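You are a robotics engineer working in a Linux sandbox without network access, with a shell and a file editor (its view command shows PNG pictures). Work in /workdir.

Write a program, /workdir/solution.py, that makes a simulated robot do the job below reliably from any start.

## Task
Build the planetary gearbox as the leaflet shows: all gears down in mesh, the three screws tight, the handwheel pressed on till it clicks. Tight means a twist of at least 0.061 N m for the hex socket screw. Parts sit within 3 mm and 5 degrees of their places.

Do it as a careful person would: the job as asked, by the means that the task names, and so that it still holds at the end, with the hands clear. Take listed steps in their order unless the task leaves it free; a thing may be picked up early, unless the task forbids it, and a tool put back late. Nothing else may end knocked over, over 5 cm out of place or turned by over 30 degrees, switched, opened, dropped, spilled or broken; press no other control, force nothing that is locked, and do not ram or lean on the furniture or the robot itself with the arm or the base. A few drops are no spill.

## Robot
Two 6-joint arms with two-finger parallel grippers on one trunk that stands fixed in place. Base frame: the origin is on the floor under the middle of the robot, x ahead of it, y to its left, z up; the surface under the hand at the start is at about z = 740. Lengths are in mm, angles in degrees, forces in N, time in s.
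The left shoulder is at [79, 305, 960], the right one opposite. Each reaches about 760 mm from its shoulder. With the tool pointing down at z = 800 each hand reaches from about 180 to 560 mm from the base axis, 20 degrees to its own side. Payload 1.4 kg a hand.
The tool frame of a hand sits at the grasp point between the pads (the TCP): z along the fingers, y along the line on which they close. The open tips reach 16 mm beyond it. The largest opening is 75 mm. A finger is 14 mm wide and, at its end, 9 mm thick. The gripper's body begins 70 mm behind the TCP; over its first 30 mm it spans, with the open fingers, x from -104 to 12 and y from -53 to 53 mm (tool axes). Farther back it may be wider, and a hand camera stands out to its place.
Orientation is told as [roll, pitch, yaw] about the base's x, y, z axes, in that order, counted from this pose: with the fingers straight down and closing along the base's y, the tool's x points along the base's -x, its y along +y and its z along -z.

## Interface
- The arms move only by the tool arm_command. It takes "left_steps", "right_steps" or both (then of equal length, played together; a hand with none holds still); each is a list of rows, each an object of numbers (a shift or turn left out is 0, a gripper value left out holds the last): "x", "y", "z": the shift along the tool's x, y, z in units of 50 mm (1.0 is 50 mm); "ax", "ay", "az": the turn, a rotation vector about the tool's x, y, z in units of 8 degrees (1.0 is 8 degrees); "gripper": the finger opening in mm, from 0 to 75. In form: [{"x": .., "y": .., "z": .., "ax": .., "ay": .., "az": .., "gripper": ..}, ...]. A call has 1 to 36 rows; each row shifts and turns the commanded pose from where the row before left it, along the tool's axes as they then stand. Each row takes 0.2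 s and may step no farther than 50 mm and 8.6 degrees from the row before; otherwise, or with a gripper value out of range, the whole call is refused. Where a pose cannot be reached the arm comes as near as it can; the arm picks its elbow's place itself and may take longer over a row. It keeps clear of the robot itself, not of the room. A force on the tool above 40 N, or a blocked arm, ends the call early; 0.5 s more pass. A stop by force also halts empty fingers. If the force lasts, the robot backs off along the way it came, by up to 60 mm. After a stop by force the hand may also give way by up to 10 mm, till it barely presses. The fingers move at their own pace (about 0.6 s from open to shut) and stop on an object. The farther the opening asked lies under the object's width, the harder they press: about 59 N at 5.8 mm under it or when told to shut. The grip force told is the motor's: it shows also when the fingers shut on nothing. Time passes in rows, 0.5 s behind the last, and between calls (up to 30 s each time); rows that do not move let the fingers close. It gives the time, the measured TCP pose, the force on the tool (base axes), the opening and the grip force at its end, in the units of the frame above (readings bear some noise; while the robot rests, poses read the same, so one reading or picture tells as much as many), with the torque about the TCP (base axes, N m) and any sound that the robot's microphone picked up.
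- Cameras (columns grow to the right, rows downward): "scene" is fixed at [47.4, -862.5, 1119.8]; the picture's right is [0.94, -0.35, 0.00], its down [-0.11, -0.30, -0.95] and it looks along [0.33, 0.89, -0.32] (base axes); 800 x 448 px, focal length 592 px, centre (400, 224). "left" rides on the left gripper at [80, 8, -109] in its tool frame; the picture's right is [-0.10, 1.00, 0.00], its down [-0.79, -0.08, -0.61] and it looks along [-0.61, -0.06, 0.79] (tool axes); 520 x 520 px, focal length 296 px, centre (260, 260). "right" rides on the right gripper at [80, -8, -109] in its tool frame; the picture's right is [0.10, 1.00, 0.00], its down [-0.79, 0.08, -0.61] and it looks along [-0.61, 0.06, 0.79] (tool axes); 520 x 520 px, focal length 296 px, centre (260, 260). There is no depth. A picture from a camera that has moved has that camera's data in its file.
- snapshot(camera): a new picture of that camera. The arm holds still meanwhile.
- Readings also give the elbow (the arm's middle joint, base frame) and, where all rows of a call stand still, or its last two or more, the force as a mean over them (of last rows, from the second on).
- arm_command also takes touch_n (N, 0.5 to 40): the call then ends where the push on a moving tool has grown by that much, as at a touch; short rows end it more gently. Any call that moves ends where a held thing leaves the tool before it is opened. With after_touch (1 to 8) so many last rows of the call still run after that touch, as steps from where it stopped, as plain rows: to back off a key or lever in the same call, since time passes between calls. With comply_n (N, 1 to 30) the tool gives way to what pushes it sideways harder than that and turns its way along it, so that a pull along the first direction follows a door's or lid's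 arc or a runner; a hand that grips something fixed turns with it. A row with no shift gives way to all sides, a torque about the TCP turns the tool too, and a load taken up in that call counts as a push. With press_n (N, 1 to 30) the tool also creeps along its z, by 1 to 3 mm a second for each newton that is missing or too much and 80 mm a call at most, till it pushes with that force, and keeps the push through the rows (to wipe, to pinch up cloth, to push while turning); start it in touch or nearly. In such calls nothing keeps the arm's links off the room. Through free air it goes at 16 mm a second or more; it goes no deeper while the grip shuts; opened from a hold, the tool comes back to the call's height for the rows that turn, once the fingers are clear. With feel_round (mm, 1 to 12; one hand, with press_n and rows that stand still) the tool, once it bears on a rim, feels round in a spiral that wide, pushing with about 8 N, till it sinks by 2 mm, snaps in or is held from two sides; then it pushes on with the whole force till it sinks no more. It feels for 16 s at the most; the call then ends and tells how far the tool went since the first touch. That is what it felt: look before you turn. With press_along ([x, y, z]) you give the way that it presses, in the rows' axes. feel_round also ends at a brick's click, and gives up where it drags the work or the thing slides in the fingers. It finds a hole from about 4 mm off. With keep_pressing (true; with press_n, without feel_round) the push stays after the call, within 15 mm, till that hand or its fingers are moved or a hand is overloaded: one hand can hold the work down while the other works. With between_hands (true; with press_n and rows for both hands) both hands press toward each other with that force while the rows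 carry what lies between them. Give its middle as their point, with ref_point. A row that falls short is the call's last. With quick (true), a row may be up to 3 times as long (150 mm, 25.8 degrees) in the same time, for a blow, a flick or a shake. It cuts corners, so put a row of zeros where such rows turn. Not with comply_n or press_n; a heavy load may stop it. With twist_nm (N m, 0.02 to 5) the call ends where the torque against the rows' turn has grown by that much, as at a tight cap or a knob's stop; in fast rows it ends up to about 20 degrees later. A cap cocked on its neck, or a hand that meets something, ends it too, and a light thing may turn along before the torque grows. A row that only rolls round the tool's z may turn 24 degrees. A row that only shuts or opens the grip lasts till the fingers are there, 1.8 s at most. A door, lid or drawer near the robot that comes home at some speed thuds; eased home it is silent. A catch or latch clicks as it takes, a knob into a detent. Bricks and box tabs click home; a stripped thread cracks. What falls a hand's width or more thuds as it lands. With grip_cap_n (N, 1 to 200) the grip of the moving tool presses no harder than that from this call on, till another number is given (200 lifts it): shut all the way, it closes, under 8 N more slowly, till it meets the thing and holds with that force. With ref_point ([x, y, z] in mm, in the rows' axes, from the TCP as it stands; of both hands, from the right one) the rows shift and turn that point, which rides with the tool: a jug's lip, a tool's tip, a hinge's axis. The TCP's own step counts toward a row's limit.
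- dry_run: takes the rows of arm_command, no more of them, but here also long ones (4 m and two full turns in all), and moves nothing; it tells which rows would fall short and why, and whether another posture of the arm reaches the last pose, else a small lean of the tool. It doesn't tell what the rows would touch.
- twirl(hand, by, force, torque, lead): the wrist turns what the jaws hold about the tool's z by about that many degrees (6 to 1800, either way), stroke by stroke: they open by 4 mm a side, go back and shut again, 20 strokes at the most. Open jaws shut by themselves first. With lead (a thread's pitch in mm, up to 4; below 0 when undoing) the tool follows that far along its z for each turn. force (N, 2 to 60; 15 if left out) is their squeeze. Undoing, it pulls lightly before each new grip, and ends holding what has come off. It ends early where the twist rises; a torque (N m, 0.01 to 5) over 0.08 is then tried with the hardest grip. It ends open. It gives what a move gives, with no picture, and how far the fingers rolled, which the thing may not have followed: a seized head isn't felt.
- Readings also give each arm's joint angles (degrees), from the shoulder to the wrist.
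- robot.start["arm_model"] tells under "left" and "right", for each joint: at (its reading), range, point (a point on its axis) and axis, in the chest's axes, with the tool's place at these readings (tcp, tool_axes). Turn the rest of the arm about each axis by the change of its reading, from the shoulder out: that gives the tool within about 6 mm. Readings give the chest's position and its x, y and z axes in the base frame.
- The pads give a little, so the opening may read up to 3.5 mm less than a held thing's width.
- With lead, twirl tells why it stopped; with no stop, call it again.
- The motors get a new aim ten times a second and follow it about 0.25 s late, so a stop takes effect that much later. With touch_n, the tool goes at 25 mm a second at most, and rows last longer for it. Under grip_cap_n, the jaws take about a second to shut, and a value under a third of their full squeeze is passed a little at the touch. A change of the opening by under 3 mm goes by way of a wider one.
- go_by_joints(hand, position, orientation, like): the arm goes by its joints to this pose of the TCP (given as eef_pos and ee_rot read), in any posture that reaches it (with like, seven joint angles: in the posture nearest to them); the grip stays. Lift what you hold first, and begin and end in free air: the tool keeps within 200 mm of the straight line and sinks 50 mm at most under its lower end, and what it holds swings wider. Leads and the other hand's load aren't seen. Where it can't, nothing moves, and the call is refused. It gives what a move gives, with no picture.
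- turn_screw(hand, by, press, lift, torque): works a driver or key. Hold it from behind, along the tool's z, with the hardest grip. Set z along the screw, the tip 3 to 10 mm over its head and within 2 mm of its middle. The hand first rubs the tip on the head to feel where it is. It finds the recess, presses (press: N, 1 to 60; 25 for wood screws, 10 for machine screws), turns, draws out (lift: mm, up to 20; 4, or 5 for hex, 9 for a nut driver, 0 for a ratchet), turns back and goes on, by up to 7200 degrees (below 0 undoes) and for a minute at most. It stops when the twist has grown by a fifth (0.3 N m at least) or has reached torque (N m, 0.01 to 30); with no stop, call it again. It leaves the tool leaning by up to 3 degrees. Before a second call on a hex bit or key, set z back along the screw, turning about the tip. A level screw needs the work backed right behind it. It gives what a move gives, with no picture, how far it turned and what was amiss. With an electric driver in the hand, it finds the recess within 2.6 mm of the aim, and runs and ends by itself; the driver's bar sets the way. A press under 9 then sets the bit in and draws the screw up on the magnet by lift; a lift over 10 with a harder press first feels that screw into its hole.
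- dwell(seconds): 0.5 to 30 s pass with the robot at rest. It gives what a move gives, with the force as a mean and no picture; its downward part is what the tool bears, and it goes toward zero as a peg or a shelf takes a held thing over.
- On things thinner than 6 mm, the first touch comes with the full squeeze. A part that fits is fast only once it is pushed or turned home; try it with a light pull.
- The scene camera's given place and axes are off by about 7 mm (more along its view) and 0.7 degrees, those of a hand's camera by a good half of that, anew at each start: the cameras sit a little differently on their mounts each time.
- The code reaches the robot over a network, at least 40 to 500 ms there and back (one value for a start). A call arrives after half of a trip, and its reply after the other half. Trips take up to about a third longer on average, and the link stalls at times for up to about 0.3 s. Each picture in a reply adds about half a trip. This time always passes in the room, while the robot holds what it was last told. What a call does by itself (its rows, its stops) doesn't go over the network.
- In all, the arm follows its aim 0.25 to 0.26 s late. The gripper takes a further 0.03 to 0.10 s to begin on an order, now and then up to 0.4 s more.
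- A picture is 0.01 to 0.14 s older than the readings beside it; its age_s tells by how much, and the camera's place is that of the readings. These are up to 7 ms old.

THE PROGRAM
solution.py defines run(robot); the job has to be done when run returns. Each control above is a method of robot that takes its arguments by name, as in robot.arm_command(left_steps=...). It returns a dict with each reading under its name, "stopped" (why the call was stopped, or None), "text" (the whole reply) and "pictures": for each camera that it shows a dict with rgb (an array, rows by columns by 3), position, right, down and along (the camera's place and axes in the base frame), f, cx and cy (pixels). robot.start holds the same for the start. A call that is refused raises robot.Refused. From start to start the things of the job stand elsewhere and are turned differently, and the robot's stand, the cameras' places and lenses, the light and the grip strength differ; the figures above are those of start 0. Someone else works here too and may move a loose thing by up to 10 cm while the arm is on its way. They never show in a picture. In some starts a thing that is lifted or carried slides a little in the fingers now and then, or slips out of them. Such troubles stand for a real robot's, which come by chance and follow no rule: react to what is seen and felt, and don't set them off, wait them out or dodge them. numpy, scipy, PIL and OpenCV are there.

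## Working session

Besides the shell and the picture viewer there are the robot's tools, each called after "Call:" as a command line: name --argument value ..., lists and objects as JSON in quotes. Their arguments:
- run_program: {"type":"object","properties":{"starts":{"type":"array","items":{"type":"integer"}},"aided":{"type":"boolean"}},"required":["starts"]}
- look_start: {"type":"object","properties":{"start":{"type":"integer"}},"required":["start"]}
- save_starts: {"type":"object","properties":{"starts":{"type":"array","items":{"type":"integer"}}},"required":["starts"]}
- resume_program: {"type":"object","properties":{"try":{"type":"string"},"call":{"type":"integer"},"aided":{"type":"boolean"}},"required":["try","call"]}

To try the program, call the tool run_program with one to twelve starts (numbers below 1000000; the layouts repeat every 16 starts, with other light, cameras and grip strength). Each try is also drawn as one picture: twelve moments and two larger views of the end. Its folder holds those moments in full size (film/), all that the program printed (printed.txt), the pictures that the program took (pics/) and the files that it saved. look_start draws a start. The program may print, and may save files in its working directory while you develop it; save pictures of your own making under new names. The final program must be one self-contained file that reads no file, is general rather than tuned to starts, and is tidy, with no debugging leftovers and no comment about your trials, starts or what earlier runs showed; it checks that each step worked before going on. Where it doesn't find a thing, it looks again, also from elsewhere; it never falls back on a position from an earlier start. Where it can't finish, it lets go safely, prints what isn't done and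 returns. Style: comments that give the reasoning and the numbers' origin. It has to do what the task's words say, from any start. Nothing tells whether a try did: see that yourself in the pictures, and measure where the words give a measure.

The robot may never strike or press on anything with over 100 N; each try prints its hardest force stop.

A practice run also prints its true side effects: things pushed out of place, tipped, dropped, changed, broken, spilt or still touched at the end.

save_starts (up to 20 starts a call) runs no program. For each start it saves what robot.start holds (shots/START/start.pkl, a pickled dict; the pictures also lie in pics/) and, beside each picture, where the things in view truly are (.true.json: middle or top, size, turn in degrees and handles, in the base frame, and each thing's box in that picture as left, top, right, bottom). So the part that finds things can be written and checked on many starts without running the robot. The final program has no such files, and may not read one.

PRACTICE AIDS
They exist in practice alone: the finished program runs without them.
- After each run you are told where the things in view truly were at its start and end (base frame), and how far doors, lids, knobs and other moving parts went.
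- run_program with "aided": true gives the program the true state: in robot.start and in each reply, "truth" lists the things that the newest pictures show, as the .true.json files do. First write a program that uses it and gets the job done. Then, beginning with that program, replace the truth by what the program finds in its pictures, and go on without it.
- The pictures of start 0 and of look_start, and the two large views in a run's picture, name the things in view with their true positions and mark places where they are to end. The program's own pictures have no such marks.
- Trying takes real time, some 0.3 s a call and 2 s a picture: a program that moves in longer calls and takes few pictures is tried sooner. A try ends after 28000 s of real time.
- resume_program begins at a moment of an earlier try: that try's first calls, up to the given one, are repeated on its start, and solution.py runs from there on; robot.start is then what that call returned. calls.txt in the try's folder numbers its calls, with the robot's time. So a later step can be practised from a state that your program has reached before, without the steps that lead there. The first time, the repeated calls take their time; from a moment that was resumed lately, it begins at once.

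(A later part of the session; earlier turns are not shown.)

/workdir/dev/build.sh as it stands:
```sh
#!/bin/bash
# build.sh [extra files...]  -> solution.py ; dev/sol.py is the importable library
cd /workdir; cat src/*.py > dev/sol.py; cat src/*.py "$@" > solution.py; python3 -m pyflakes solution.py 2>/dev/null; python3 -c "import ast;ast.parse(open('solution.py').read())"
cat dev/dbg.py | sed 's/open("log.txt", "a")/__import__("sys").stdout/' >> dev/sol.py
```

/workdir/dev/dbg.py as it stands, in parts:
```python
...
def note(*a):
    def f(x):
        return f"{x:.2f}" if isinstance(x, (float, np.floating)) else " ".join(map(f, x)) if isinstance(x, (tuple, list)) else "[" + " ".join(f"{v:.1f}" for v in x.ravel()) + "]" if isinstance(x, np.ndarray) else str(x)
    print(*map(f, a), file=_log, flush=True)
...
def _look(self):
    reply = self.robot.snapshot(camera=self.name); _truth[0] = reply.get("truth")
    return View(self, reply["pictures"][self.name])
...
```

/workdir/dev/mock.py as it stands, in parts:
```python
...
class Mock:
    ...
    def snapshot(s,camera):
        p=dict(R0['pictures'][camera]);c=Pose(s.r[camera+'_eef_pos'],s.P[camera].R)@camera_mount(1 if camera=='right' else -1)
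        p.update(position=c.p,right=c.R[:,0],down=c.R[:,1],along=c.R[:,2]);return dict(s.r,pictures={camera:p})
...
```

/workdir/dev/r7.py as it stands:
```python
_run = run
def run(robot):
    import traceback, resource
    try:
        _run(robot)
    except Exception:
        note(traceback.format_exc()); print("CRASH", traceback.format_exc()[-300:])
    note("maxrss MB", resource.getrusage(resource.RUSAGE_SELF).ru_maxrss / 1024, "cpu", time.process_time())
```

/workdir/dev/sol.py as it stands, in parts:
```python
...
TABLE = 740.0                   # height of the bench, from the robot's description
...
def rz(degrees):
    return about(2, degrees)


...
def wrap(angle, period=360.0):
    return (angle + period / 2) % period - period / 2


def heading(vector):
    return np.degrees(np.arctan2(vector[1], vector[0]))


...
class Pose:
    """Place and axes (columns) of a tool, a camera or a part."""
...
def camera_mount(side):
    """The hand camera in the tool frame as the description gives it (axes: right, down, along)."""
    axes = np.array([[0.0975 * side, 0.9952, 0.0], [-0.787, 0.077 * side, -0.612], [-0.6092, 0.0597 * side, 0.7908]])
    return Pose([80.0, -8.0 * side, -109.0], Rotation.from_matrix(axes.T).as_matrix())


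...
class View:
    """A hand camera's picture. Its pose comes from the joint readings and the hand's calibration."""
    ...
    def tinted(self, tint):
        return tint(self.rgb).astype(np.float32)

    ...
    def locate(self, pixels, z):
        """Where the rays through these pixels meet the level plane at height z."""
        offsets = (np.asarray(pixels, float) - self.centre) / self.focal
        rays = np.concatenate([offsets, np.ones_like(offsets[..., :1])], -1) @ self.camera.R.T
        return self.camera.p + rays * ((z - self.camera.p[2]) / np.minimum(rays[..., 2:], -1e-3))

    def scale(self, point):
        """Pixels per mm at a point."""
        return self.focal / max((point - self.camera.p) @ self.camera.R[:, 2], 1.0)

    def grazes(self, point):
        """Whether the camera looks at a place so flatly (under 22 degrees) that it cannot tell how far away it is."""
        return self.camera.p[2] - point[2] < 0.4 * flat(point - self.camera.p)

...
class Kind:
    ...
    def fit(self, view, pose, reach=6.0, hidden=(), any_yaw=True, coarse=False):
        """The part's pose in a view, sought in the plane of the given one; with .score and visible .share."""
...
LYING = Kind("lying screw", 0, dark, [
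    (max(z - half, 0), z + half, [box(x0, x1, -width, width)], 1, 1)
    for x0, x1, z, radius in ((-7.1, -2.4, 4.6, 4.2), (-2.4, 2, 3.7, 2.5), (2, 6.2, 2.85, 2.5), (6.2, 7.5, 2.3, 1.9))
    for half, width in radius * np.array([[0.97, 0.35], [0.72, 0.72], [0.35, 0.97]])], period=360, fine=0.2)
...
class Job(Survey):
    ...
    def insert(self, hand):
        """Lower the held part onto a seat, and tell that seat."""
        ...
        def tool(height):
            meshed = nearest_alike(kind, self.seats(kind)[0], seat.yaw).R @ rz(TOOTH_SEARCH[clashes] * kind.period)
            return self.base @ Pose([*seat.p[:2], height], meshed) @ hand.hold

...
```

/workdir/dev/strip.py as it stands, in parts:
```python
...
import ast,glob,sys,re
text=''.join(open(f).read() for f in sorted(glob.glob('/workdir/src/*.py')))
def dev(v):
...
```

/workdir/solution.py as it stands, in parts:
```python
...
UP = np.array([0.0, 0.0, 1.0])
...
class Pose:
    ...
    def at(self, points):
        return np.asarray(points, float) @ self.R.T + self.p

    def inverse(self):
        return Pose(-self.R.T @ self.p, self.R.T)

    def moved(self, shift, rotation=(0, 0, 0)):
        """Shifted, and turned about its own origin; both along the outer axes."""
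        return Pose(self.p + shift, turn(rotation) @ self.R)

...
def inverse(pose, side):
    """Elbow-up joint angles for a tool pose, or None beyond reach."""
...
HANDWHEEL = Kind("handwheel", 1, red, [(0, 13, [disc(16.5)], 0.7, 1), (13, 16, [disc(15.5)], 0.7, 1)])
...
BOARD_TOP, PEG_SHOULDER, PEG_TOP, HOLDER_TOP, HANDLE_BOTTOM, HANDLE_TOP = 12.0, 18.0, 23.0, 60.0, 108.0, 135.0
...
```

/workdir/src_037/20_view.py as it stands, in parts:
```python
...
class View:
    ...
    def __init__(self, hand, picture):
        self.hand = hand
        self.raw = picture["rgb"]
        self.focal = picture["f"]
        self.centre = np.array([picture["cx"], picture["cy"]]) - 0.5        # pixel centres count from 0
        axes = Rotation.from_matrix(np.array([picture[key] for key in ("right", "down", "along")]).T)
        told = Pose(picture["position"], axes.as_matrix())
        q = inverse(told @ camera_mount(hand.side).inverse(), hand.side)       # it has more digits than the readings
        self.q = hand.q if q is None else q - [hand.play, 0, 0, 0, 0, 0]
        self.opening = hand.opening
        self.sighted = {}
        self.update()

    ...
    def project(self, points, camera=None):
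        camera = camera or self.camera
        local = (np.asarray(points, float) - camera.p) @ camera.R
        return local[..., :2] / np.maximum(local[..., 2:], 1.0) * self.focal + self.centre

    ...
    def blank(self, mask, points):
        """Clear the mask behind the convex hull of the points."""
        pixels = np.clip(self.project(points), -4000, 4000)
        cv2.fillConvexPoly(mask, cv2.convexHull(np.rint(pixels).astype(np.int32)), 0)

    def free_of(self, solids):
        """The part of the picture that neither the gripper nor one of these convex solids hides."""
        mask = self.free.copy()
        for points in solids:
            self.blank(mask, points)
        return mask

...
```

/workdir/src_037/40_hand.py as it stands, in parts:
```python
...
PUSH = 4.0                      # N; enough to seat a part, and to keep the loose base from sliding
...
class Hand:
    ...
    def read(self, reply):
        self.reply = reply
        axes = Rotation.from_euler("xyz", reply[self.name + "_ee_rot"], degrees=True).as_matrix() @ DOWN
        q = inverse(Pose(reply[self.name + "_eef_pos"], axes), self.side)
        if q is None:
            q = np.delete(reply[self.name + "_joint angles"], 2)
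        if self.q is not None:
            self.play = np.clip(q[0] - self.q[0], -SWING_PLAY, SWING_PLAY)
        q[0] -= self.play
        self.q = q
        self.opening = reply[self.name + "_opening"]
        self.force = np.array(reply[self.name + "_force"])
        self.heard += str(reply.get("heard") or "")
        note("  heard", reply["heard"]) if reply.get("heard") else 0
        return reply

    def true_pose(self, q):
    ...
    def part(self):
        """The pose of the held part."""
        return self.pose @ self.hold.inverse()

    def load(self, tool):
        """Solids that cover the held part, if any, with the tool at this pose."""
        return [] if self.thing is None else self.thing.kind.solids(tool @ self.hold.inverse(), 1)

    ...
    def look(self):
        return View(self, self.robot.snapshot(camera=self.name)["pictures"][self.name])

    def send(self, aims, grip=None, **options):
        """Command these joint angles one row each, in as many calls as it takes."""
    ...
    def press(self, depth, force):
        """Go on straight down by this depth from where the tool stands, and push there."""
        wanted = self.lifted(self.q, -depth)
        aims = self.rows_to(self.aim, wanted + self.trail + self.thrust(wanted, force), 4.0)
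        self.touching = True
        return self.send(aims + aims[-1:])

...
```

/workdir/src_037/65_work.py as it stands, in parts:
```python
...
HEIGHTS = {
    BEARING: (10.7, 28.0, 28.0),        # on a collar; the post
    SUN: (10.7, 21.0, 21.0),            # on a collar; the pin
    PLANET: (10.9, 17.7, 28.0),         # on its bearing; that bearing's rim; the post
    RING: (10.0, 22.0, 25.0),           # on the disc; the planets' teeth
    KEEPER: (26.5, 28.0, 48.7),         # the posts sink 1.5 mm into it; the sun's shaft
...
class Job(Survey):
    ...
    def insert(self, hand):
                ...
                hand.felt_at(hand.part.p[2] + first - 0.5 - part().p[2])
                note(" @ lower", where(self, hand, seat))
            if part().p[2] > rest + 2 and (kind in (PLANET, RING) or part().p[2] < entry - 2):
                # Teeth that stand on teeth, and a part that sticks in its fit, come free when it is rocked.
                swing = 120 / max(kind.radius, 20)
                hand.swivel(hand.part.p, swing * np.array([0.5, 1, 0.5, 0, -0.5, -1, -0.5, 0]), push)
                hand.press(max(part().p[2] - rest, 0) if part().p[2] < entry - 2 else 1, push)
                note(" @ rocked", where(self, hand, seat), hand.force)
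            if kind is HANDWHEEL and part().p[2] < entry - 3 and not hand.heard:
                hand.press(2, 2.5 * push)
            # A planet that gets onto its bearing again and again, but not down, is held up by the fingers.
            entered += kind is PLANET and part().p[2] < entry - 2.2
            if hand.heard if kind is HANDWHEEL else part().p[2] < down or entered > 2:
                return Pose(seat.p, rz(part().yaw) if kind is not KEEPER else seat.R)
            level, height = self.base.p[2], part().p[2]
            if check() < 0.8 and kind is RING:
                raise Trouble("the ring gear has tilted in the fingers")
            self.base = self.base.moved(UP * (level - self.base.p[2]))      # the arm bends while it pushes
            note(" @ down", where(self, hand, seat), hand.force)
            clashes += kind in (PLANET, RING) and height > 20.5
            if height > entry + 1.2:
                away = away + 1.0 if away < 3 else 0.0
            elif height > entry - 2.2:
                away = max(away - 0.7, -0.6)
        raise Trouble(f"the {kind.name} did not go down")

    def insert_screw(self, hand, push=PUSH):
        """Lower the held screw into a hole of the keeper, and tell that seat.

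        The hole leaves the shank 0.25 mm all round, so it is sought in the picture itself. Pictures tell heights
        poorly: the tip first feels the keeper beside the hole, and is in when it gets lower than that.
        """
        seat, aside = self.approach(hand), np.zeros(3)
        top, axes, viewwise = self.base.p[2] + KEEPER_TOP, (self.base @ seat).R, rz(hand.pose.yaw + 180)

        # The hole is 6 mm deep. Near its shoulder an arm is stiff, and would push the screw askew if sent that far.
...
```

```bash
cd /workdir; cat > dev/t110.py <<'EOF'
"""t110.py RUN first last cols scale : the program's own pictures between two call numbers (turned upright)"""
import sys,glob,os,cv2,numpy as np,json
run,a,b,cols,sc=sys.argv[1],int(sys.argv[2]),int(sys.argv[3]),int(sys.argv[4]),float(sys.argv[5])
calls=[l.split() for l in open(f'runs/{run}/calls.txt') if 'snapshot' in l]
pics=sorted((f for f in glob.glob(f'runs/{run}/pics/*.png') if not os.path.basename(f).startswith('000')),key=lambda f:int(os.path.basename(f).split('_')[0]))
print(len(calls),len(pics))
ims=[]
for c,f in zip(calls,pics):
    if a<=int(c[0])<=b:
        print(c[0],c[1],os.path.basename(f),json.load(open(f[:-3]+'json'))['position'])
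        im=cv2.imread(f)[::-1,::-1]
        if len(sys.argv)>6: x0,x1,y0,y1=map(int,sys.argv[6].split(',')); im=im[y0:y1,x0:x1]
        im=cv2.resize(im,None,fx=sc,fy=sc,interpolation=cv2.INTER_AREA if sc<1 else cv2.INTER_CUBIC)
        cv2.putText(im,c[0],(5,18),0,0.55,(0,255,255),2); ims.append(im)
while len(ims)%cols: ims.append(np.zeros_like(ims[0]))
cv2.imwrite('view/m.png',np.vstack([np.hstack(ims[i:i+cols]) for i in range(0,len(ims),cols)]))
EOF
python3 dev/t110.py 037_start244 923 1013 4 0.9 80,440,130,490
```

```text
304 304
923 1780.2 986_right.png [387.2, -196.4, 872.7]
928 1787.3 991_right.png [257.7, -220.6, 958.0]
931 1792.9 994_right.png [255.5, -222.2, 925.3]
936 1801.3 999_right.png [255.3, -221.9, 913.1]
942 1812.4 1005_right.png [254.5, -222.4, 911.2]
948 1823.4 1011_right.png [251.3, -222.9, 911.4]
954 1834.7 1018_right.png [247.5, -222.8, 911.1]
960 1845.8 1024_right.png [245.4, -221.6, 911.2]
966 1856.9 1030_right.png [240.7, -220.4, 911.3]
972 1868.0 1036_right.png [239.1, -218.0, 911.5]
978 1879.0 1042_right.png [235.0, -218.4, 911.5]
984 1890.2 1048_right.png [229.0, -214.8, 911.5]
990 1901.6 1054_right.png [226.0, -211.7, 911.5]
996 1912.7 1060_right.png [222.1, -212.7, 911.6]
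1002 1924.0 1066_right.png [219.1, -208.6, 911.5]
1007 1932.0 1072_right.png [255.3, -95.9, 913.3]
1013 1942.5 1078_right.png [256.6, -94.8, 963.7]
```

View /workdir/view/m.png

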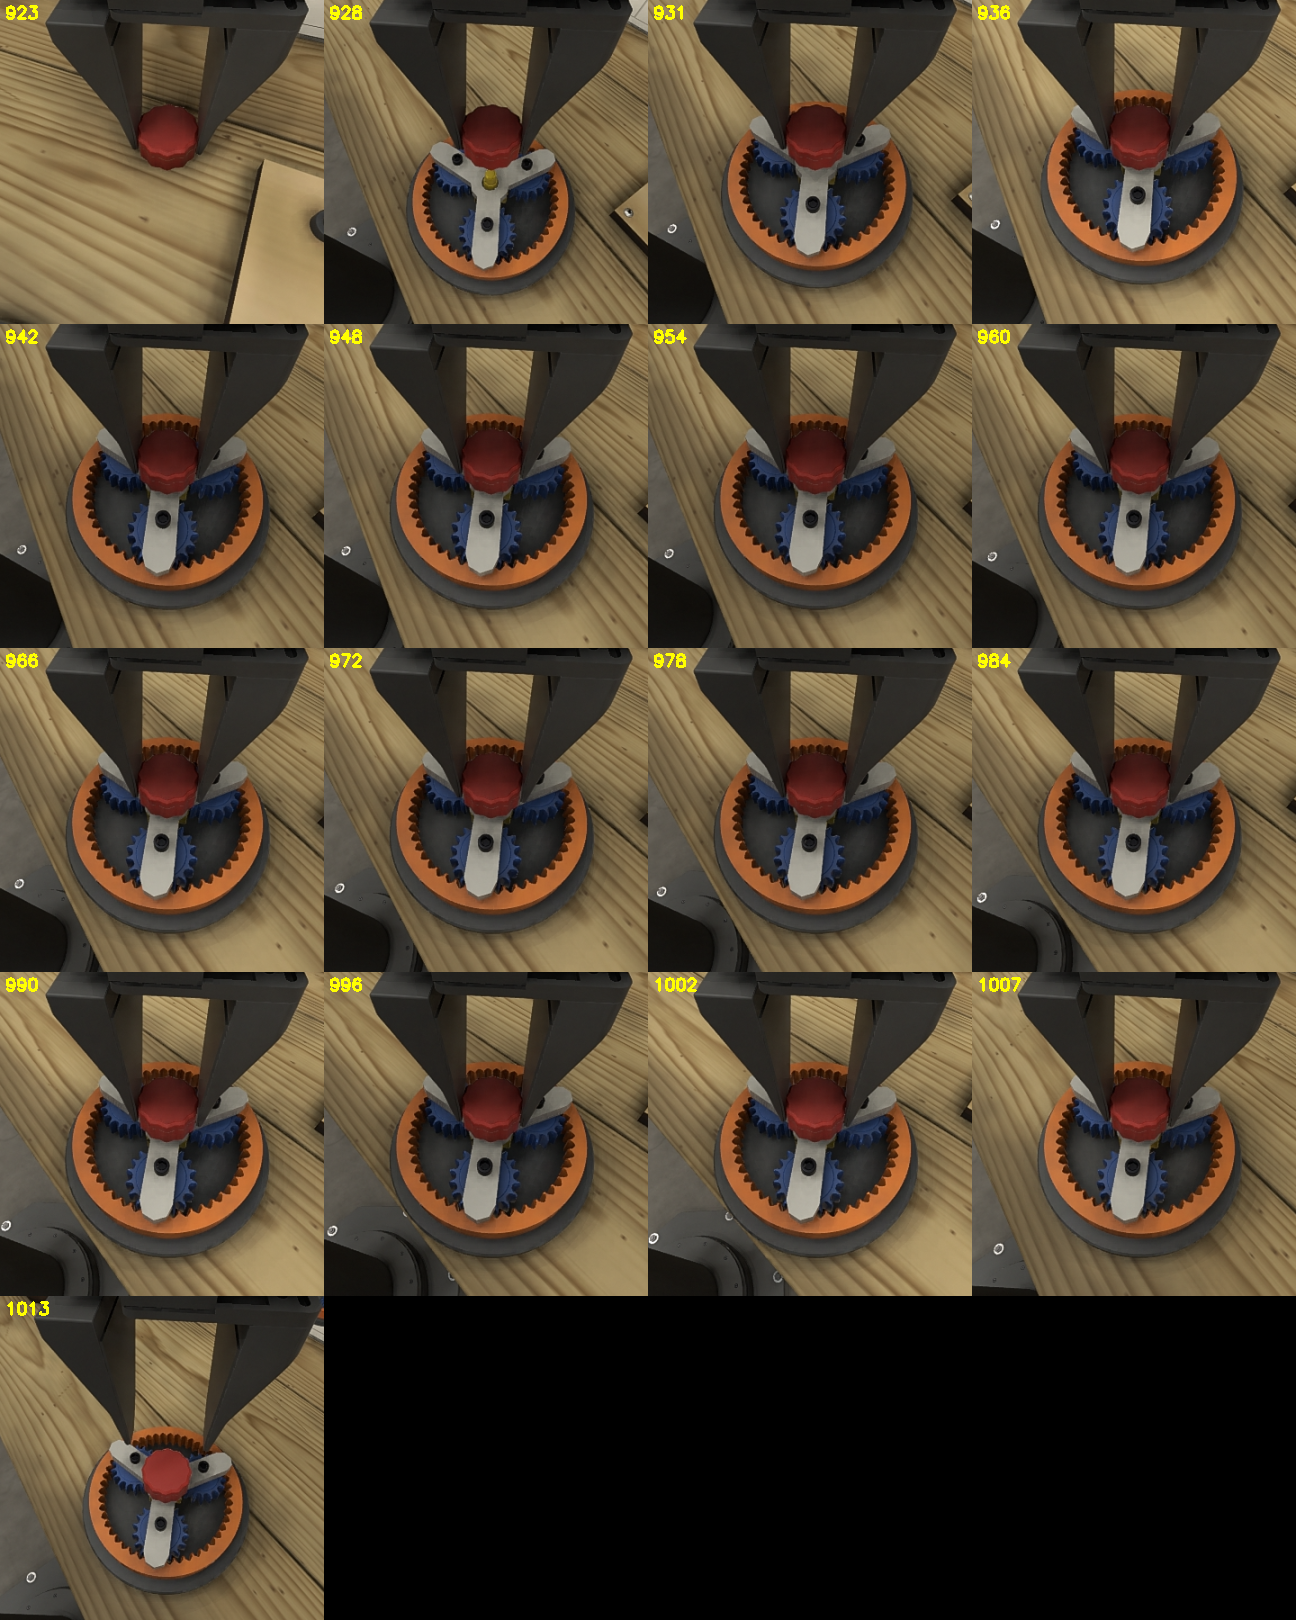

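```bash
cd /workdir; python3 - <<'EOF'
import json,glob,os
run='037_start243'
calls=[l.split() for l in open(f'runs/{run}/calls.txt')]
pics=sorted((f for f in glob.glob(f'runs/{run}/pics/*.png') if not os.path.basename(f).startswith('000')),key=lambda f:int(os.path.basename(f).split('_')[0]))
sn=[c for c in calls if c[3]=='snapshot']
out=[]
for c,f in zip(sn,pics):
    p=json.load(open(f[:-3]+'json'))['position']
    if 700<float(c[1])<2100 and p[2]<1000: out.append(f"{c[0]}@{float(c[1]):.0f}{os.path.basename(f).split('_')[1][0]}({p[0]:.0f},{p[1]:.0f},{p[2]:.0f})")
print(' '.join(out))
EOF
```

```text
350@724l(350,110,952) 354@730l(375,201,916) 357@736l(374,200,862) 362@743l(374,200,872) 366@748l(376,201,917) 419@858r(485,-24,867) 420@858r(485,-24,867) 474@969l(448,66,891) 477@975l(451,65,831) 482@983l(449,66,842) 487@991l(310,209,875) 496@1005l(345,197,922) 499@1012l(345,195,862) 504@1019l(345,195,873) 509@1027l(305,83,951) 512@1032l(308,80,921) 526@1060l(308,78,919) 533@1074l(306,82,954) 539@1088r(484,-24,865) 540@1089r(484,-24,865) 594@1200r(484,-25,867) 595@1201r(484,-25,867) 649@1312r(484,-24,867) 650@1313r(484,-24,867) 704@1424r(484,-23,868) 705@1425r(484,-23,868) 759@1537r(465,-4,874) 765@1547r(487,-22,778) 768@1550r(487,-23,779) 773@1560r(362,91,963) 776@1566r(350,98,943) 791@1596r(348,97,939) 803@1619r(349,98,939) 815@1643r(349,99,940) 827@1667r(348,96,938) 840@1694r(309,-151,816) 846@1704r(313,-146,825) 847@1706r(313,-146,825) 901@1816r(309,-152,869) 907@1825r(303,-150,775) 910@1829r(303,-150,776) 915@1839r(363,89,971) 918@1844r(348,96,944) 927@1861r(360,94,980) 937@1883l(370,-18,916) 941@1890l(371,-20,915) 946@1898l(371,-20,912) 955@1917l(370,-21,913) 959@1924l(370,-21,914) 963@1930l(369,-20,911) 972@1949l(370,-21,912) 981@1968l(371,-21,912) 990@1987l(370,-21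,912) 994@1993l(370,-21,911) 1003@2012l(370,-20,911) 1012@2031l(370,-20,910) 1021@2050l(371,-21,910) 1030@2068l(370,-21,910) 1039@2087l(370,-20,910)
```

View /workdir/runs/037_start243/film.png

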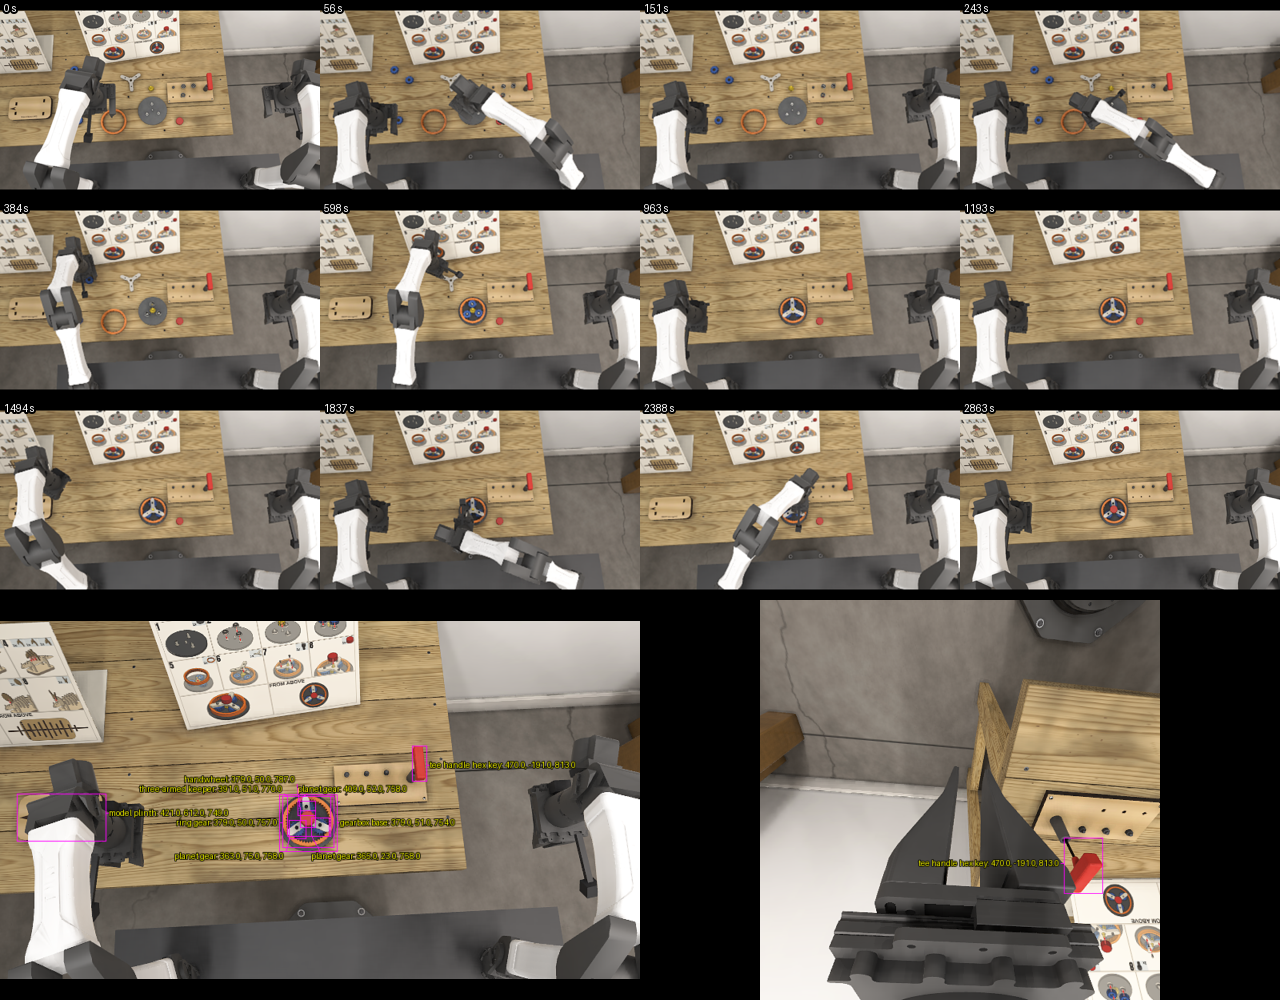

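```bash
cd /workdir; python3 - <<'EOF'
import json,glob,os,cv2,numpy as np
run='037_start243'
calls=[l.split() for l in open(f'runs/{run}/calls.txt')]
pics=sorted((f for f in glob.glob(f'runs/{run}/pics/*.png') if not os.path.basename(f).startswith('000')),key=lambda f:int(os.path.basename(f).split('_')[0]))
sn={int(c[0]):f for c,f in zip([c for c in calls if c[3]=='snapshot'],pics)}
ims=[]
for k in (357,362,366,419,539,704,759,765,768,840,846,901):
    im=cv2.imread(sn[k])[::-1,::-1][110:470,80:440].copy(); cv2.putText(im,str(k),(5,18),0,0.6,(0,255,255),2); ims.append(im); print(k,sn[k])
cv2.imwrite('view/m.png',np.vstack([np.hstack(ims[i:i+4]) for i in range(0,12,4)]))
EOF
```

```text
357 runs/037_start243/pics/402_left.png
362 runs/037_start243/pics/407_left.png
366 runs/037_start243/pics/412_left.png
419 runs/037_start243/pics/467_right.png
539 runs/037_start243/pics/591_right.png
704 runs/037_start243/pics/761_right.png
759 runs/037_start243/pics/817_right.png
765 runs/037_start243/pics/823_right.png
768 runs/037_start243/pics/826_right.png
840 runs/037_start243/pics/900_right.png
846 runs/037_start243/pics/906_right.png
901 runs/037_start243/pics/962_right.png
```

View /workdir/view/m.png

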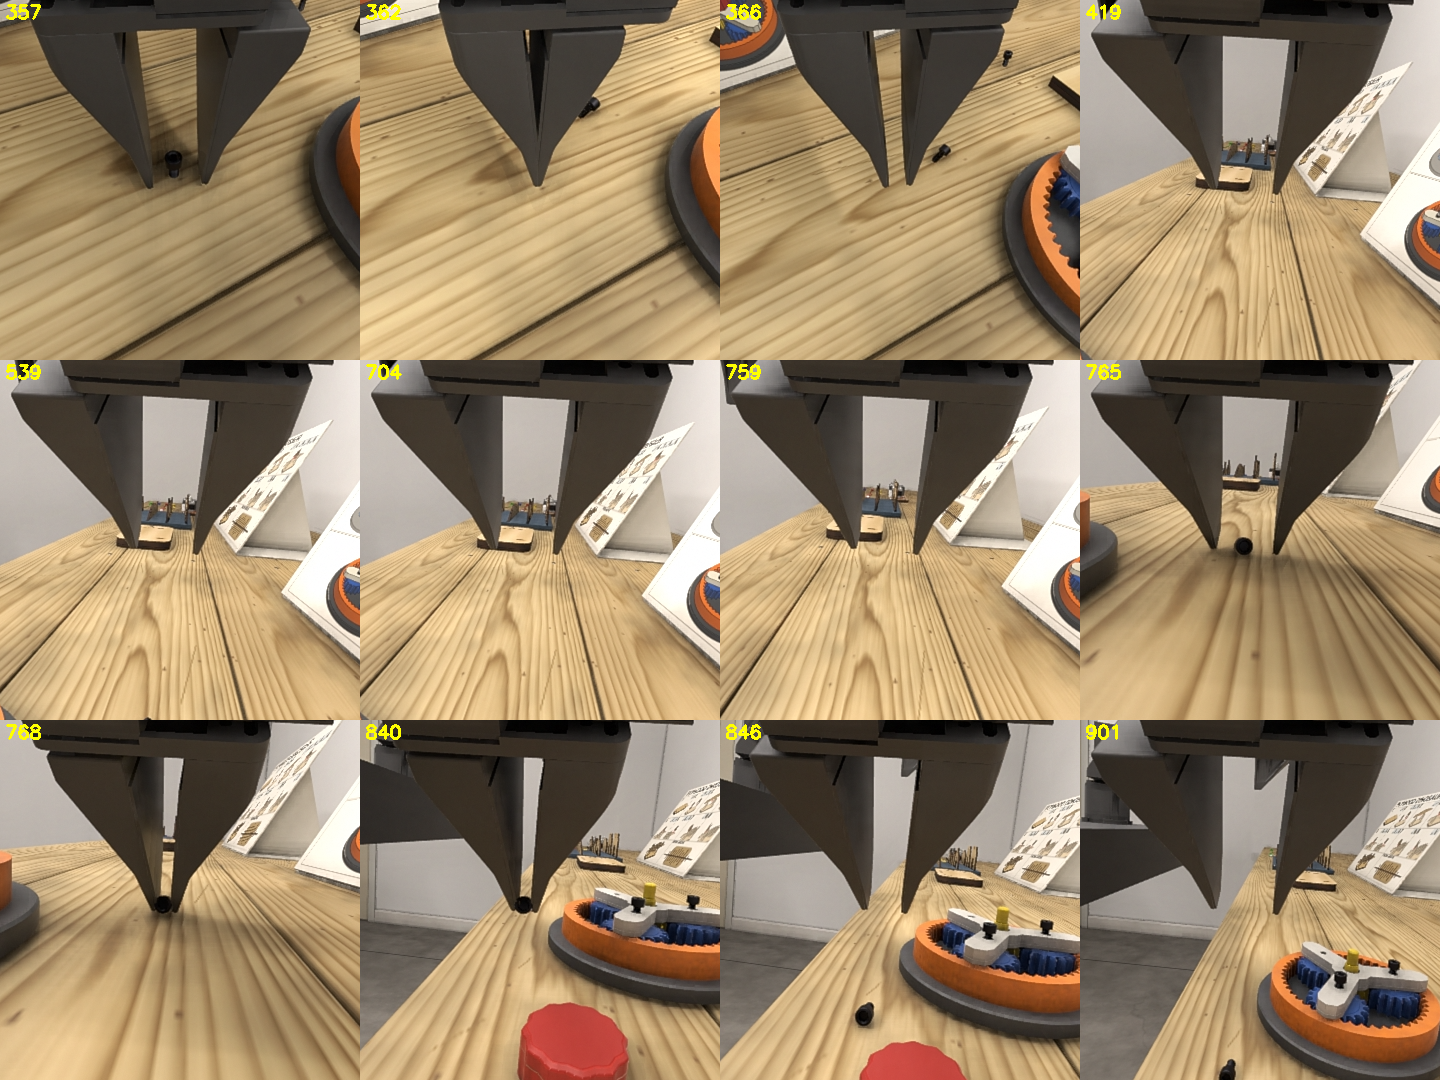

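```bash
cd /workdir; python3 - <<'EOF'
import cv2,numpy as np
ims=[cv2.imread(f'runs/037_start243/pics/{k}_right.png')[::-1,::-1].copy() for k in (467,761,817,962)]
cv2.imwrite('view/m.png',np.vstack([np.hstack(ims[:2]),np.hstack(ims[2:])]))
EOF
grep -h -A3 -E "^== lying" runs/03[156]_start*/log.txt | grep -E "^==|refind" | cut -c1-150 | head -40
```

```text
== lying screw [410.1 154.6 740.0] direct left 45 0.00 0.09 0.46 0.00 t 684.60
 refind lying screw [-0.7 0.8 0.0] -3.16 0.94 1.00 False
== lying screw [423.1 27.9 740.0] direct left 45 0.18 0.14 0.57 0.17 t 593.30
 refind lying screw [2.4 3.2 0.0] 4.50 0.92 1.00 False
== lying screw [365.2 68.3 740.0] direct left 45 0.06 0.14 0.55 0.06 t 750.80
 refind lying screw [-0.7 -0.5 0.0] -2.51 0.94 1.00 False
== lying screw [423.2 30.2 740.0] direct left 48 0.18 0.76 1.23 0.16 t 712.30
 refind lying screw [0.4 3.4 0.0] 4.50 0.92 1.00 False
== lying screw [342.5 -386.8 740.0] relay right 21 11.51 0.98 inf 12.22 t 2359.90
 refind lying screw [7.6 -0.6 0.0] -138.49 0.55 0.20 False
== lying screw [332.4 -393.0 740.0] relay right 21 12.24 0.97 inf 12.95 t 2479.70
 refind lying screw [-13.9 1.8 0.0] -164.18 0.65 0.20 False
== lying screw [328.4 -393.5 740.0] relay right 28 10.43 0.97 inf 11.69 t 2600.20
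 refind lying screw [6.7 -4.1 0.0] 4.50 0.57 0.25 False
== lying screw [551.4 -97.8 740.0] relay right 21 0.00 0.82 inf 0.71 t 887.50
 refind lying screw [2.4 -0.8 0.0] -1.56 0.93 1.00 False
== lying screw [292.1 -209.6 740.0] direct left 48 0.02 0.82 1.29 0.34 t 955.60
 refind lying screw [6.4 -1.7 0.0] -0.95 0.97 1.00 False
== lying screw [314.6 12.6 740.0] direct left 48 0.01 0.82 1.28 0.01 t 1189.00
 refind lying screw [-0.0 -1.8 0.0] -1.50 0.95 1.00 False
== lying screw [340.1 51.5 740.0] direct left 48 0.09 0.75 1.14 0.09 t 615.40
 refind lying screw [0.6 4.9 0.0] -4.50 0.50 1.00 False
== lying screw [420.9 32.7 740.0] direct left 48 0.15 0.76 1.20 0.14 t 685.60
 refind lying screw [1.6 -0.7 0.0] 2.54 0.93 1.00 False
== lying screw [502.5 -127.2 740.0] direct right 48 0.00 0.73 0.74 0.79 t 755.60
 refind lying screw [2.2 -1.4 0.0] 0.41 0.94 1.00 False
```

View /workdir/view/m.png

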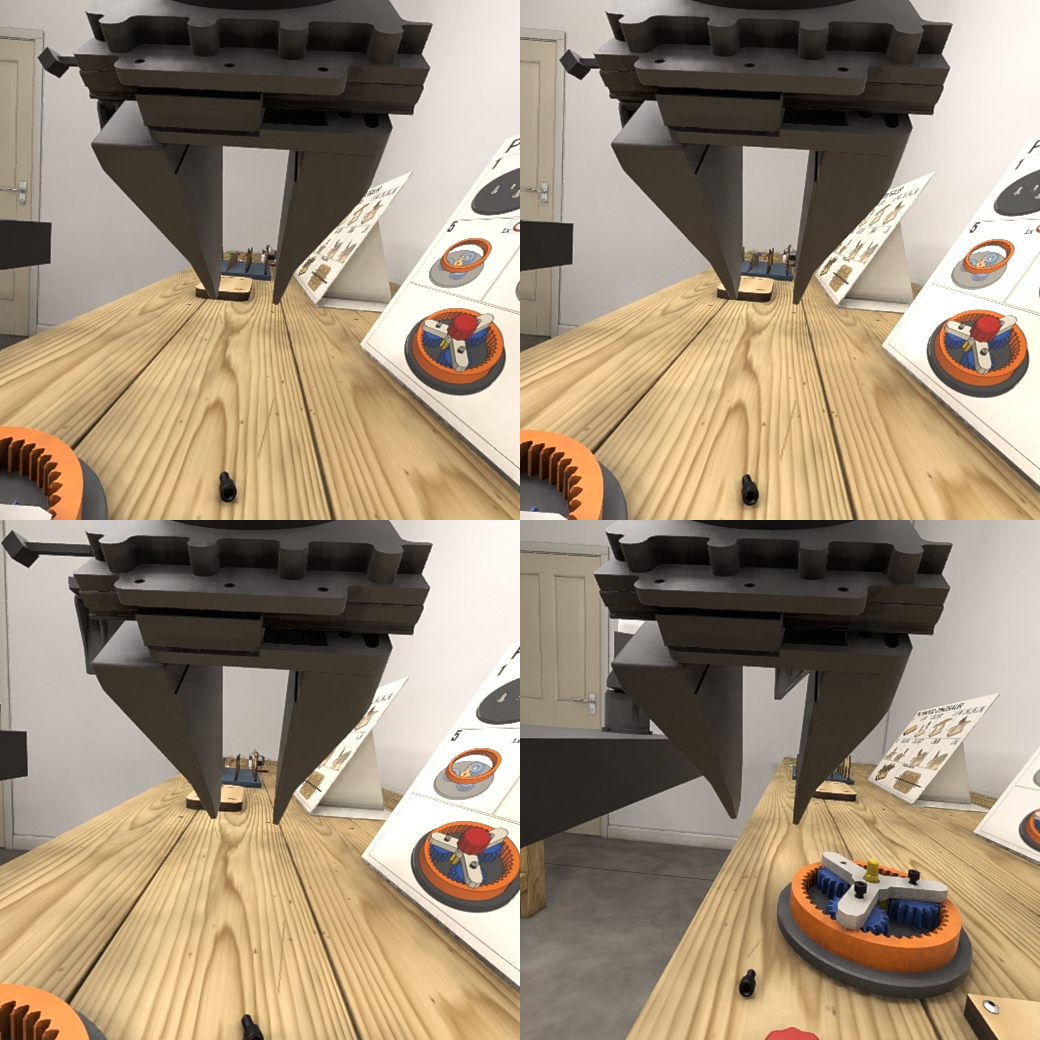

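```bash
cd /workdir; dev/build.sh dev/dbg.py dev/r7.py; cp dev/solution_037.py solution.py; cat > dev/t111.py <<'EOF'
import sys,json,cv2,numpy as np
sys.path.insert(0,'/workdir/dev')
import sol
from sol import *
class H(Hand):
    def __init__(s,name):
        s.name=name;s.side=1 if name=='right' else -1;s.offsets=np.zeros(6);s.mount=camera_mount(s.side);s.gains=np.ones(3,np.float32);s.play=0;s.opening=25;s.q=None;s.thing=None
def load(f):
    d=json.load(open(f[:-3]+'json'));d['rgb']=cv2.imread(f)[...,::-1].copy()
    return View(H('right' if 'right' in f else 'left'),d)
if __name__=='__main__':
  for k,px in ((467,(227,487)),(761,(229,490)),(817,(251,510)),(962,(227,462))):
    v=load(f'/workdir/runs/037_start243/pics/{k}_right.png')
    p=v.locate(np.array([519-px[0],519-px[1]]),TABLE+4);p[2]=TABLE
    yaw=heading(p-v.camera.p)
    print(k,p,yaw,v.tool.yaw,v.scale(p),v.grazes(p))
    for off in ((0,0),(8,0),(-8,0),(0,8),(0,-8),(-14,0),(14,0)):
      for dy in (0,):
        q=Pose(p+rz(yaw)@[*off,0],rz(v.tool.yaw+180+dy))
        f=LYING.fit(v,q,15,[],False)
        print('  ',off,dy,rz(-yaw)@(f.p-p),round(wrap(f.yaw-q.yaw),1),round(f.score,2),round(f.share,2))
    cv2.imwrite(f'/tmp/d{k}.png',np.clip(v.tinted(dark)*255,0,255)[::-1,::-1][400:,160:320])
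  cv2.imwrite('/workdir/view/m.png',cv2.resize(np.hstack([cv2.imread(f'/tmp/d{k}.png') for k in (467,761,817,962)]),None,fx=2,fy=2))
EOF
python3 dev/t111.py
```

```text
467 [478.53 118.5  740.  ] 92.64502008184554 -90.62550509677021 1.9866852921096718 False
   (0, 0) 0 [1.84 0.16 0.  ] 4.5 0.86 1.0
   (8, 0) 0 [1.83 0.17 0.  ] 4.5 0.86 1.0
   (-8, 0) 0 [1.83 0.17 0.  ] 4.5 0.86 1.0
   (0, 8) 0 [1.84 0.17 0.  ] 4.5 0.86 1.0
   (0, -8) 0 [1.84 0.16 0.  ] 4.5 0.86 1.0
   (-14, 0) 0 [1.84 0.16 0.  ] 4.5 0.86 1.0
   (14, 0) 0 [1.84 0.16 0.  ] 4.5 0.86 1.0
761 [478.28 118.39 740.  ] 92.43288607380501 -90.37661996771567 1.9957846641770143 False
   (0, 0) 0 [1.9  0.14 0.  ] 4.5 0.86 1.0
   (8, 0) 0 [1.9  0.14 0.  ] 4.5 0.86 1.0
   (-8, 0) 0 [1.89 0.14 0.  ] 4.5 0.86 1.0
   (0, 8) 0 [1.91 0.14 0.  ] 4.5 0.86 1.0
   (0, -8) 0 [1.9  0.13 0.  ] 4.5 0.85 1.0
   (-14, 0) 0 [1.9  0.14 0.  ] 4.5 0.86 1.0
   (14, 0) 0 [1.91 0.14 0.  ] 4.5 0.86 1.0
817 [478.27 120.63 740.  ] 84.01360662058323 -94.63545664663745 2.1463933545885827 False
   (0, 0) 0 [1.31 0.9  0.  ] 4.5 0.78 0.72
   (8, 0) 0 [1.32 0.9  0.  ] 4.5 0.78 0.72
   (-8, 0) 0 [1.31 0.9  0.  ] 4.5 0.78 0.72
   (0, 8) 0 [1.32 0.89 0.  ] 4.5 0.78 0.72
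   (0, -8) 0 [1.31 0.9  0.  ] 4.5 0.78 0.7
   (-14, 0) 0 [1.33 0.9  0.  ] 4.5 0.78 0.72
   (14, 0) 0 [1.32 0.9  0.  ] 4.5 0.78 0.72
962 [295.92  -8.4  740.  ] 95.3020841529524 -89.37733325217195 1.8891978500367288 False
   (0, 0) 0 [ 1.23 -0.8   0.  ] -4.5 0.96 1.0
   (8, 0) 0 [ 1.23 -0.8   0.  ] -4.5 0.96 1.0
   (-8, 0) 0 [ 1.23 -0.8   0.  ] -4.5 0.96 1.0
   (0, 8) 0 [ 1.23 -0.8   0.  ] -4.5 0.96 1.0
   (0, -8) 0 [ 1.23 -0.8   0.  ] -4.5 0.96 1.0
   (-14, 0) 0 [ 1.22 -0.8   0.  ] -4.5 0.96 1.0
   (14, 0) 0 [ 1.22 -0.8   0.  ] -4.5 0.96 1.0[ WARN:0@2.911] global loadsave.cpp:1063 imwrite_ Unsupported depth image for selected encoder is fallbacked to CV_8U.
```

View /workdir/view/m.png

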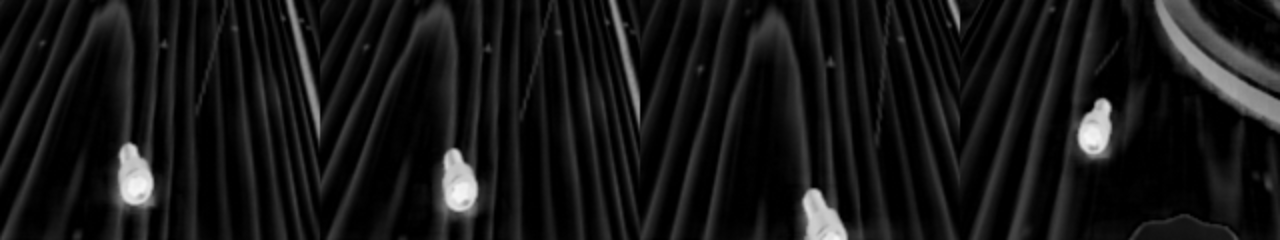

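```bash
cd /workdir; cat > dev/t112.py <<'EOF'
from t111 import *
for k in (467,591,761,817):
    v=load(f'/workdir/runs/037_start243/pics/{k}_right.png')
    out=[]
    for dx in (-10,0,10):
        board=Pose([470+dx,-191,TABLE])
        handle=board.at(list(product((-39, 39), (-13, 13), (HANDLE_BOTTOM - 3, HANDLE_TOP + 3))))
        m=v.free_of([handle]); out.append((round(m.sum()/v.free.sum(),2),int(m[519-487,519-227])))
    print(k,out)
EOF
cd dev; python3 t112.py; cd ..; python3 - <<'EOF'
def sub(f, a, b):
    p='/workdir/src/'+f; s=open(p).read(); assert s.count(a)==1,(f,a,s.count(a)); open(p,'w').write(s.replace(a,b))
sub('20_view.py','''        """Clear the mask behind the convex hull of the points."""
        pixels = np.clip(self.project(points), -4000, 4000)
        cv2.fillConvexPoly(mask, cv2.convexHull(np.rint(pixels).astype(np.int32)), 0)
''','''        """Clear the mask behind the convex hull of the points; what lies behind the camera hides nothing."""
        if self.camera.inverse().at(points)[:, 2].max() > 1:
            pixels = np.clip(self.project(points), -4000, 4000)
            cv2.fillConvexPoly(mask, cv2.convexHull(np.rint(pixels).astype(np.int32)), 0)
''')
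sub('40_hand.py','''        self.heard += str(reply.get("heard") or "")
        note("  heard", reply["heard"]) if reply.get("heard") else 0
        return reply
''','''        return self.listen(reply)

    def listen(self, reply):
        """Sounds are gathered from every reply, since a click may also come between two moves."""
        self.heard += str(reply.get("heard") or "")
        note("  heard", reply["heard"]) if reply.get("heard") else 0
        return reply
''')
sub('40_hand.py','''        return View(self, self.robot.snapshot(camera=self.name)["pictures"][self.name])
''','''        return View(self, self.listen(self.robot.snapshot(camera=self.name))["pictures"][self.name])
''')
sub('65_work.py','''            if kind is HANDWHEEL and part().p[2] < entry - 3 and not hand.heard:
                hand.press(2, 2.5 * push)
''','')
sub('65_work.py','''            self.base = self.base.moved(UP * (level - self.base.p[2]))      # the arm bends while it pushes
''','''            self.base = self.base.moved(UP * (level - self.base.p[2]))      # the arm bends while it pushes
            if kind is HANDWHEEL and self.press_home(hand):
                return seat
''')
sub('65_work.py','''    def insert_screw(self, hand, push=PUSH):
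''','''    def press_home(self, hand):
        """Whether the held handwheel goes home after all. Once it has, lifting it would lift the whole gearbox."""
        rest, entry, _ = self.base.p[2] + np.array(HEIGHTS[HANDWHEEL])
        hand.send([hand.aim] * 5)               # it may still be creeping over the shaft's edge
        if not hand.heard and hand.part.p[2] < entry - 3:
            hand.press(max(hand.part.p[2] - rest, 2), 3 * PUSH)
        # The catch takes under a third of that push, so a wheel that is all the way down has clicked, if unheard.
        return bool(hand.heard) or hand.part.p[2] < rest + 1.5

    def insert_screw(self, hand, push=PUSH):
''')
sub('../dev/dbg.py','''    reply = self.robot.snapshot(camera=self.name); _truth''','''    reply = self.listen(self.robot.snapshot(camera=self.name)); _truth''')
EOF
dev/build.sh dev/dbg.py dev/r7.py; cp dev/solution_037.py solution.py; cd dev; python3 t112.py; grep -n "blank(\|free_of(" ../src/*.py | cut -c1-170; cat mock.py | head -60
```

```text
467 [(np.float64(0.0), 0), (np.float64(0.0), 0), (np.float64(0.0), 0)]
591 [(np.float64(0.0), 0), (np.float64(0.0), 0), (np.float64(0.0), 0)]
761 [(np.float64(0.0), 0), (np.float64(0.0), 0), (np.float64(0.0), 0)]
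817 [(np.float64(1.0), 1), (np.float64(1.0), 1), (np.float64(1.0), 1)]
467 [(np.float64(1.0), 1), (np.float64(1.0), 1), (np.float64(1.0), 1)]
591 [(np.float64(1.0), 1), (np.float64(1.0), 1), (np.float64(1.0), 1)]
761 [(np.float64(1.0), 1), (np.float64(1.0), 1), (np.float64(1.0), 1)]
817 [(np.float64(1.0), 1), (np.float64(1.0), 1), (np.float64(1.0), 1)]
../src/20_view.py:83:        self.blank(self.free, self.tool.at(BODY_EDGE))
../src/20_view.py:86:            self.blank(self.free, self.tool.at(finger[:6]))
../src/20_view.py:87:            self.blank(self.free, self.tool.at(finger[[0, 4, 5, 6, 7, 8, 9]]))
../src/20_view.py:109:    def blank(self, mask, points):
../src/20_view.py:115:    def free_of(self, solids):
../src/20_view.py:119:            self.blank(mask, points)
../src/20_view.py:222:    mask = cv2.erode(view.free_of(hidden), np.ones((5, 5), np.uint8))
../src/30_parts.py:169:        image, mask = view.tinted(evened(self.tint)), view.free_of(hidden).astype(np.float32)
../src/30_parts.py:305:    pixels = view.project(around[view.shows(around, view.free_of([kind.hull(pose, 2)]))])
../src/30_parts.py:358:    views = [view for view in views if view.shows(SCREW.hull(place), view.free_of(hidden)).mean() > 0.4]
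../src/60_job.py:218:            image, mask = view.tinted(dark), view.free_of([HANDLE.hull(handle)]).astype(np.float32)
../src/65_work.py:79:        mask = view.free_of(hidden + [BEARING.hull(pose, 1)]).astype(np.float32)
../src/65_work.py:465:            clear = view.shows(place + circle(3.3, 0, 12), view.free_of(hand.load(view.tool))).all()
"""Smoke test: a robot that follows exactly, but cannot go below a floor; pictures are a fixed one."""
from off import *
import sol, copy
class Mock:
    class Refused(Exception): pass
    def __init__(s):
        s.start=R0;s.r={k:v for k,v in R0.items() if k!='pictures'};s.r.update(stopped=None,text='');s.floor=0;s.width=0
        s.P={h:Pose(R0[h+'_eef_pos'],Rotation.from_euler('xyz',R0[h+'_ee_rot'],degrees=True).as_matrix()@DOWN) for h in('left','right')}
    def out(s,h):
        p=s.P[h];s.r=dict(s.r);s.r[h+'_eef_pos']=[*p.p[:2],max(p.p[2],s.floor)];s.r[h+'_ee_rot']=Rotation.from_matrix(p.R@DOWN).as_euler('xyz',degrees=True);return s.r
    def arm_command(s,left_steps=None,right_steps=None,**o):
        h='left' if left_steps else 'right'
        for r in left_steps or right_steps:
            s.P[h]=s.P[h]@Pose(50*np.array([r[k] for k in 'xyz']),turn([8*r[k] for k in('ax','ay','az')]))
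            if 'gripper' in r: s.r[h+'_opening']=max(r['gripper'],s.width)
        return s.out(h)
    def go_by_joints(s,hand,position,orientation,like):
        s.P[hand]=Pose(position,Rotation.from_euler('xyz',orientation,degrees=True).as_matrix()@DOWN);return s.out(hand)
    def snapshot(s,camera):
        p=dict(R0['pictures'][camera]);c=Pose(s.r[camera+'_eef_pos'],s.P[camera].R)@camera_mount(1 if camera=='right' else -1)
        p.update(position=c.p,right=c.R[:,0],down=c.R[:,1],along=c.R[:,2]);return dict(s.r,pictures={camera:p})
def setup():
    j0=stocked('030_start145');m=Mock();j=Job(m);j.base,j.board,j.bench,j.area,j.loose=j0.base,j0.board,j0.bench,j0.area,j0.loose
    j.see_base=lambda *a,**k:True
    return j,m
def grab(j,m,kind,lean=0,real=None):
    h=j.hands[0];t=next(t for t in j.loose if t.kind is (real or kind));t.kind=kind
    h.thing,h.hold,h.first_hold=t,holding(kind,GRIPS[kind].ways[0],lean),None;m.width=GRIPS[kind].width-1;h.set_grip(0);return h
if __name__=='__main__':
    import traceback
    exec(open('/workdir/dev/r7.py').read().split('_truth = ')[0],sol.__dict__);sol.truly=lambda *a:''
    j,m=setup()
    for kind,lean,floor,f in [(RING,0,0,j.insert),(RING,0,782,j.insert),(KEEPER,0,0,j.insert),(SCREW,0,0,j.insert_screw),(SCREW,0,801,j.insert_screw),(LYING,45,0,j.insert_lying)]:
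        print('-----',kind.name,floor);m.floor=floor
        h=grab(j,m,kind,lean,SCREW if kind is LYING else None)
        try: print(f(h).p)
        except Trouble as t: print('trouble',t)
        j.let_go(h)
    j.empty_hands();j.withdraw()
```

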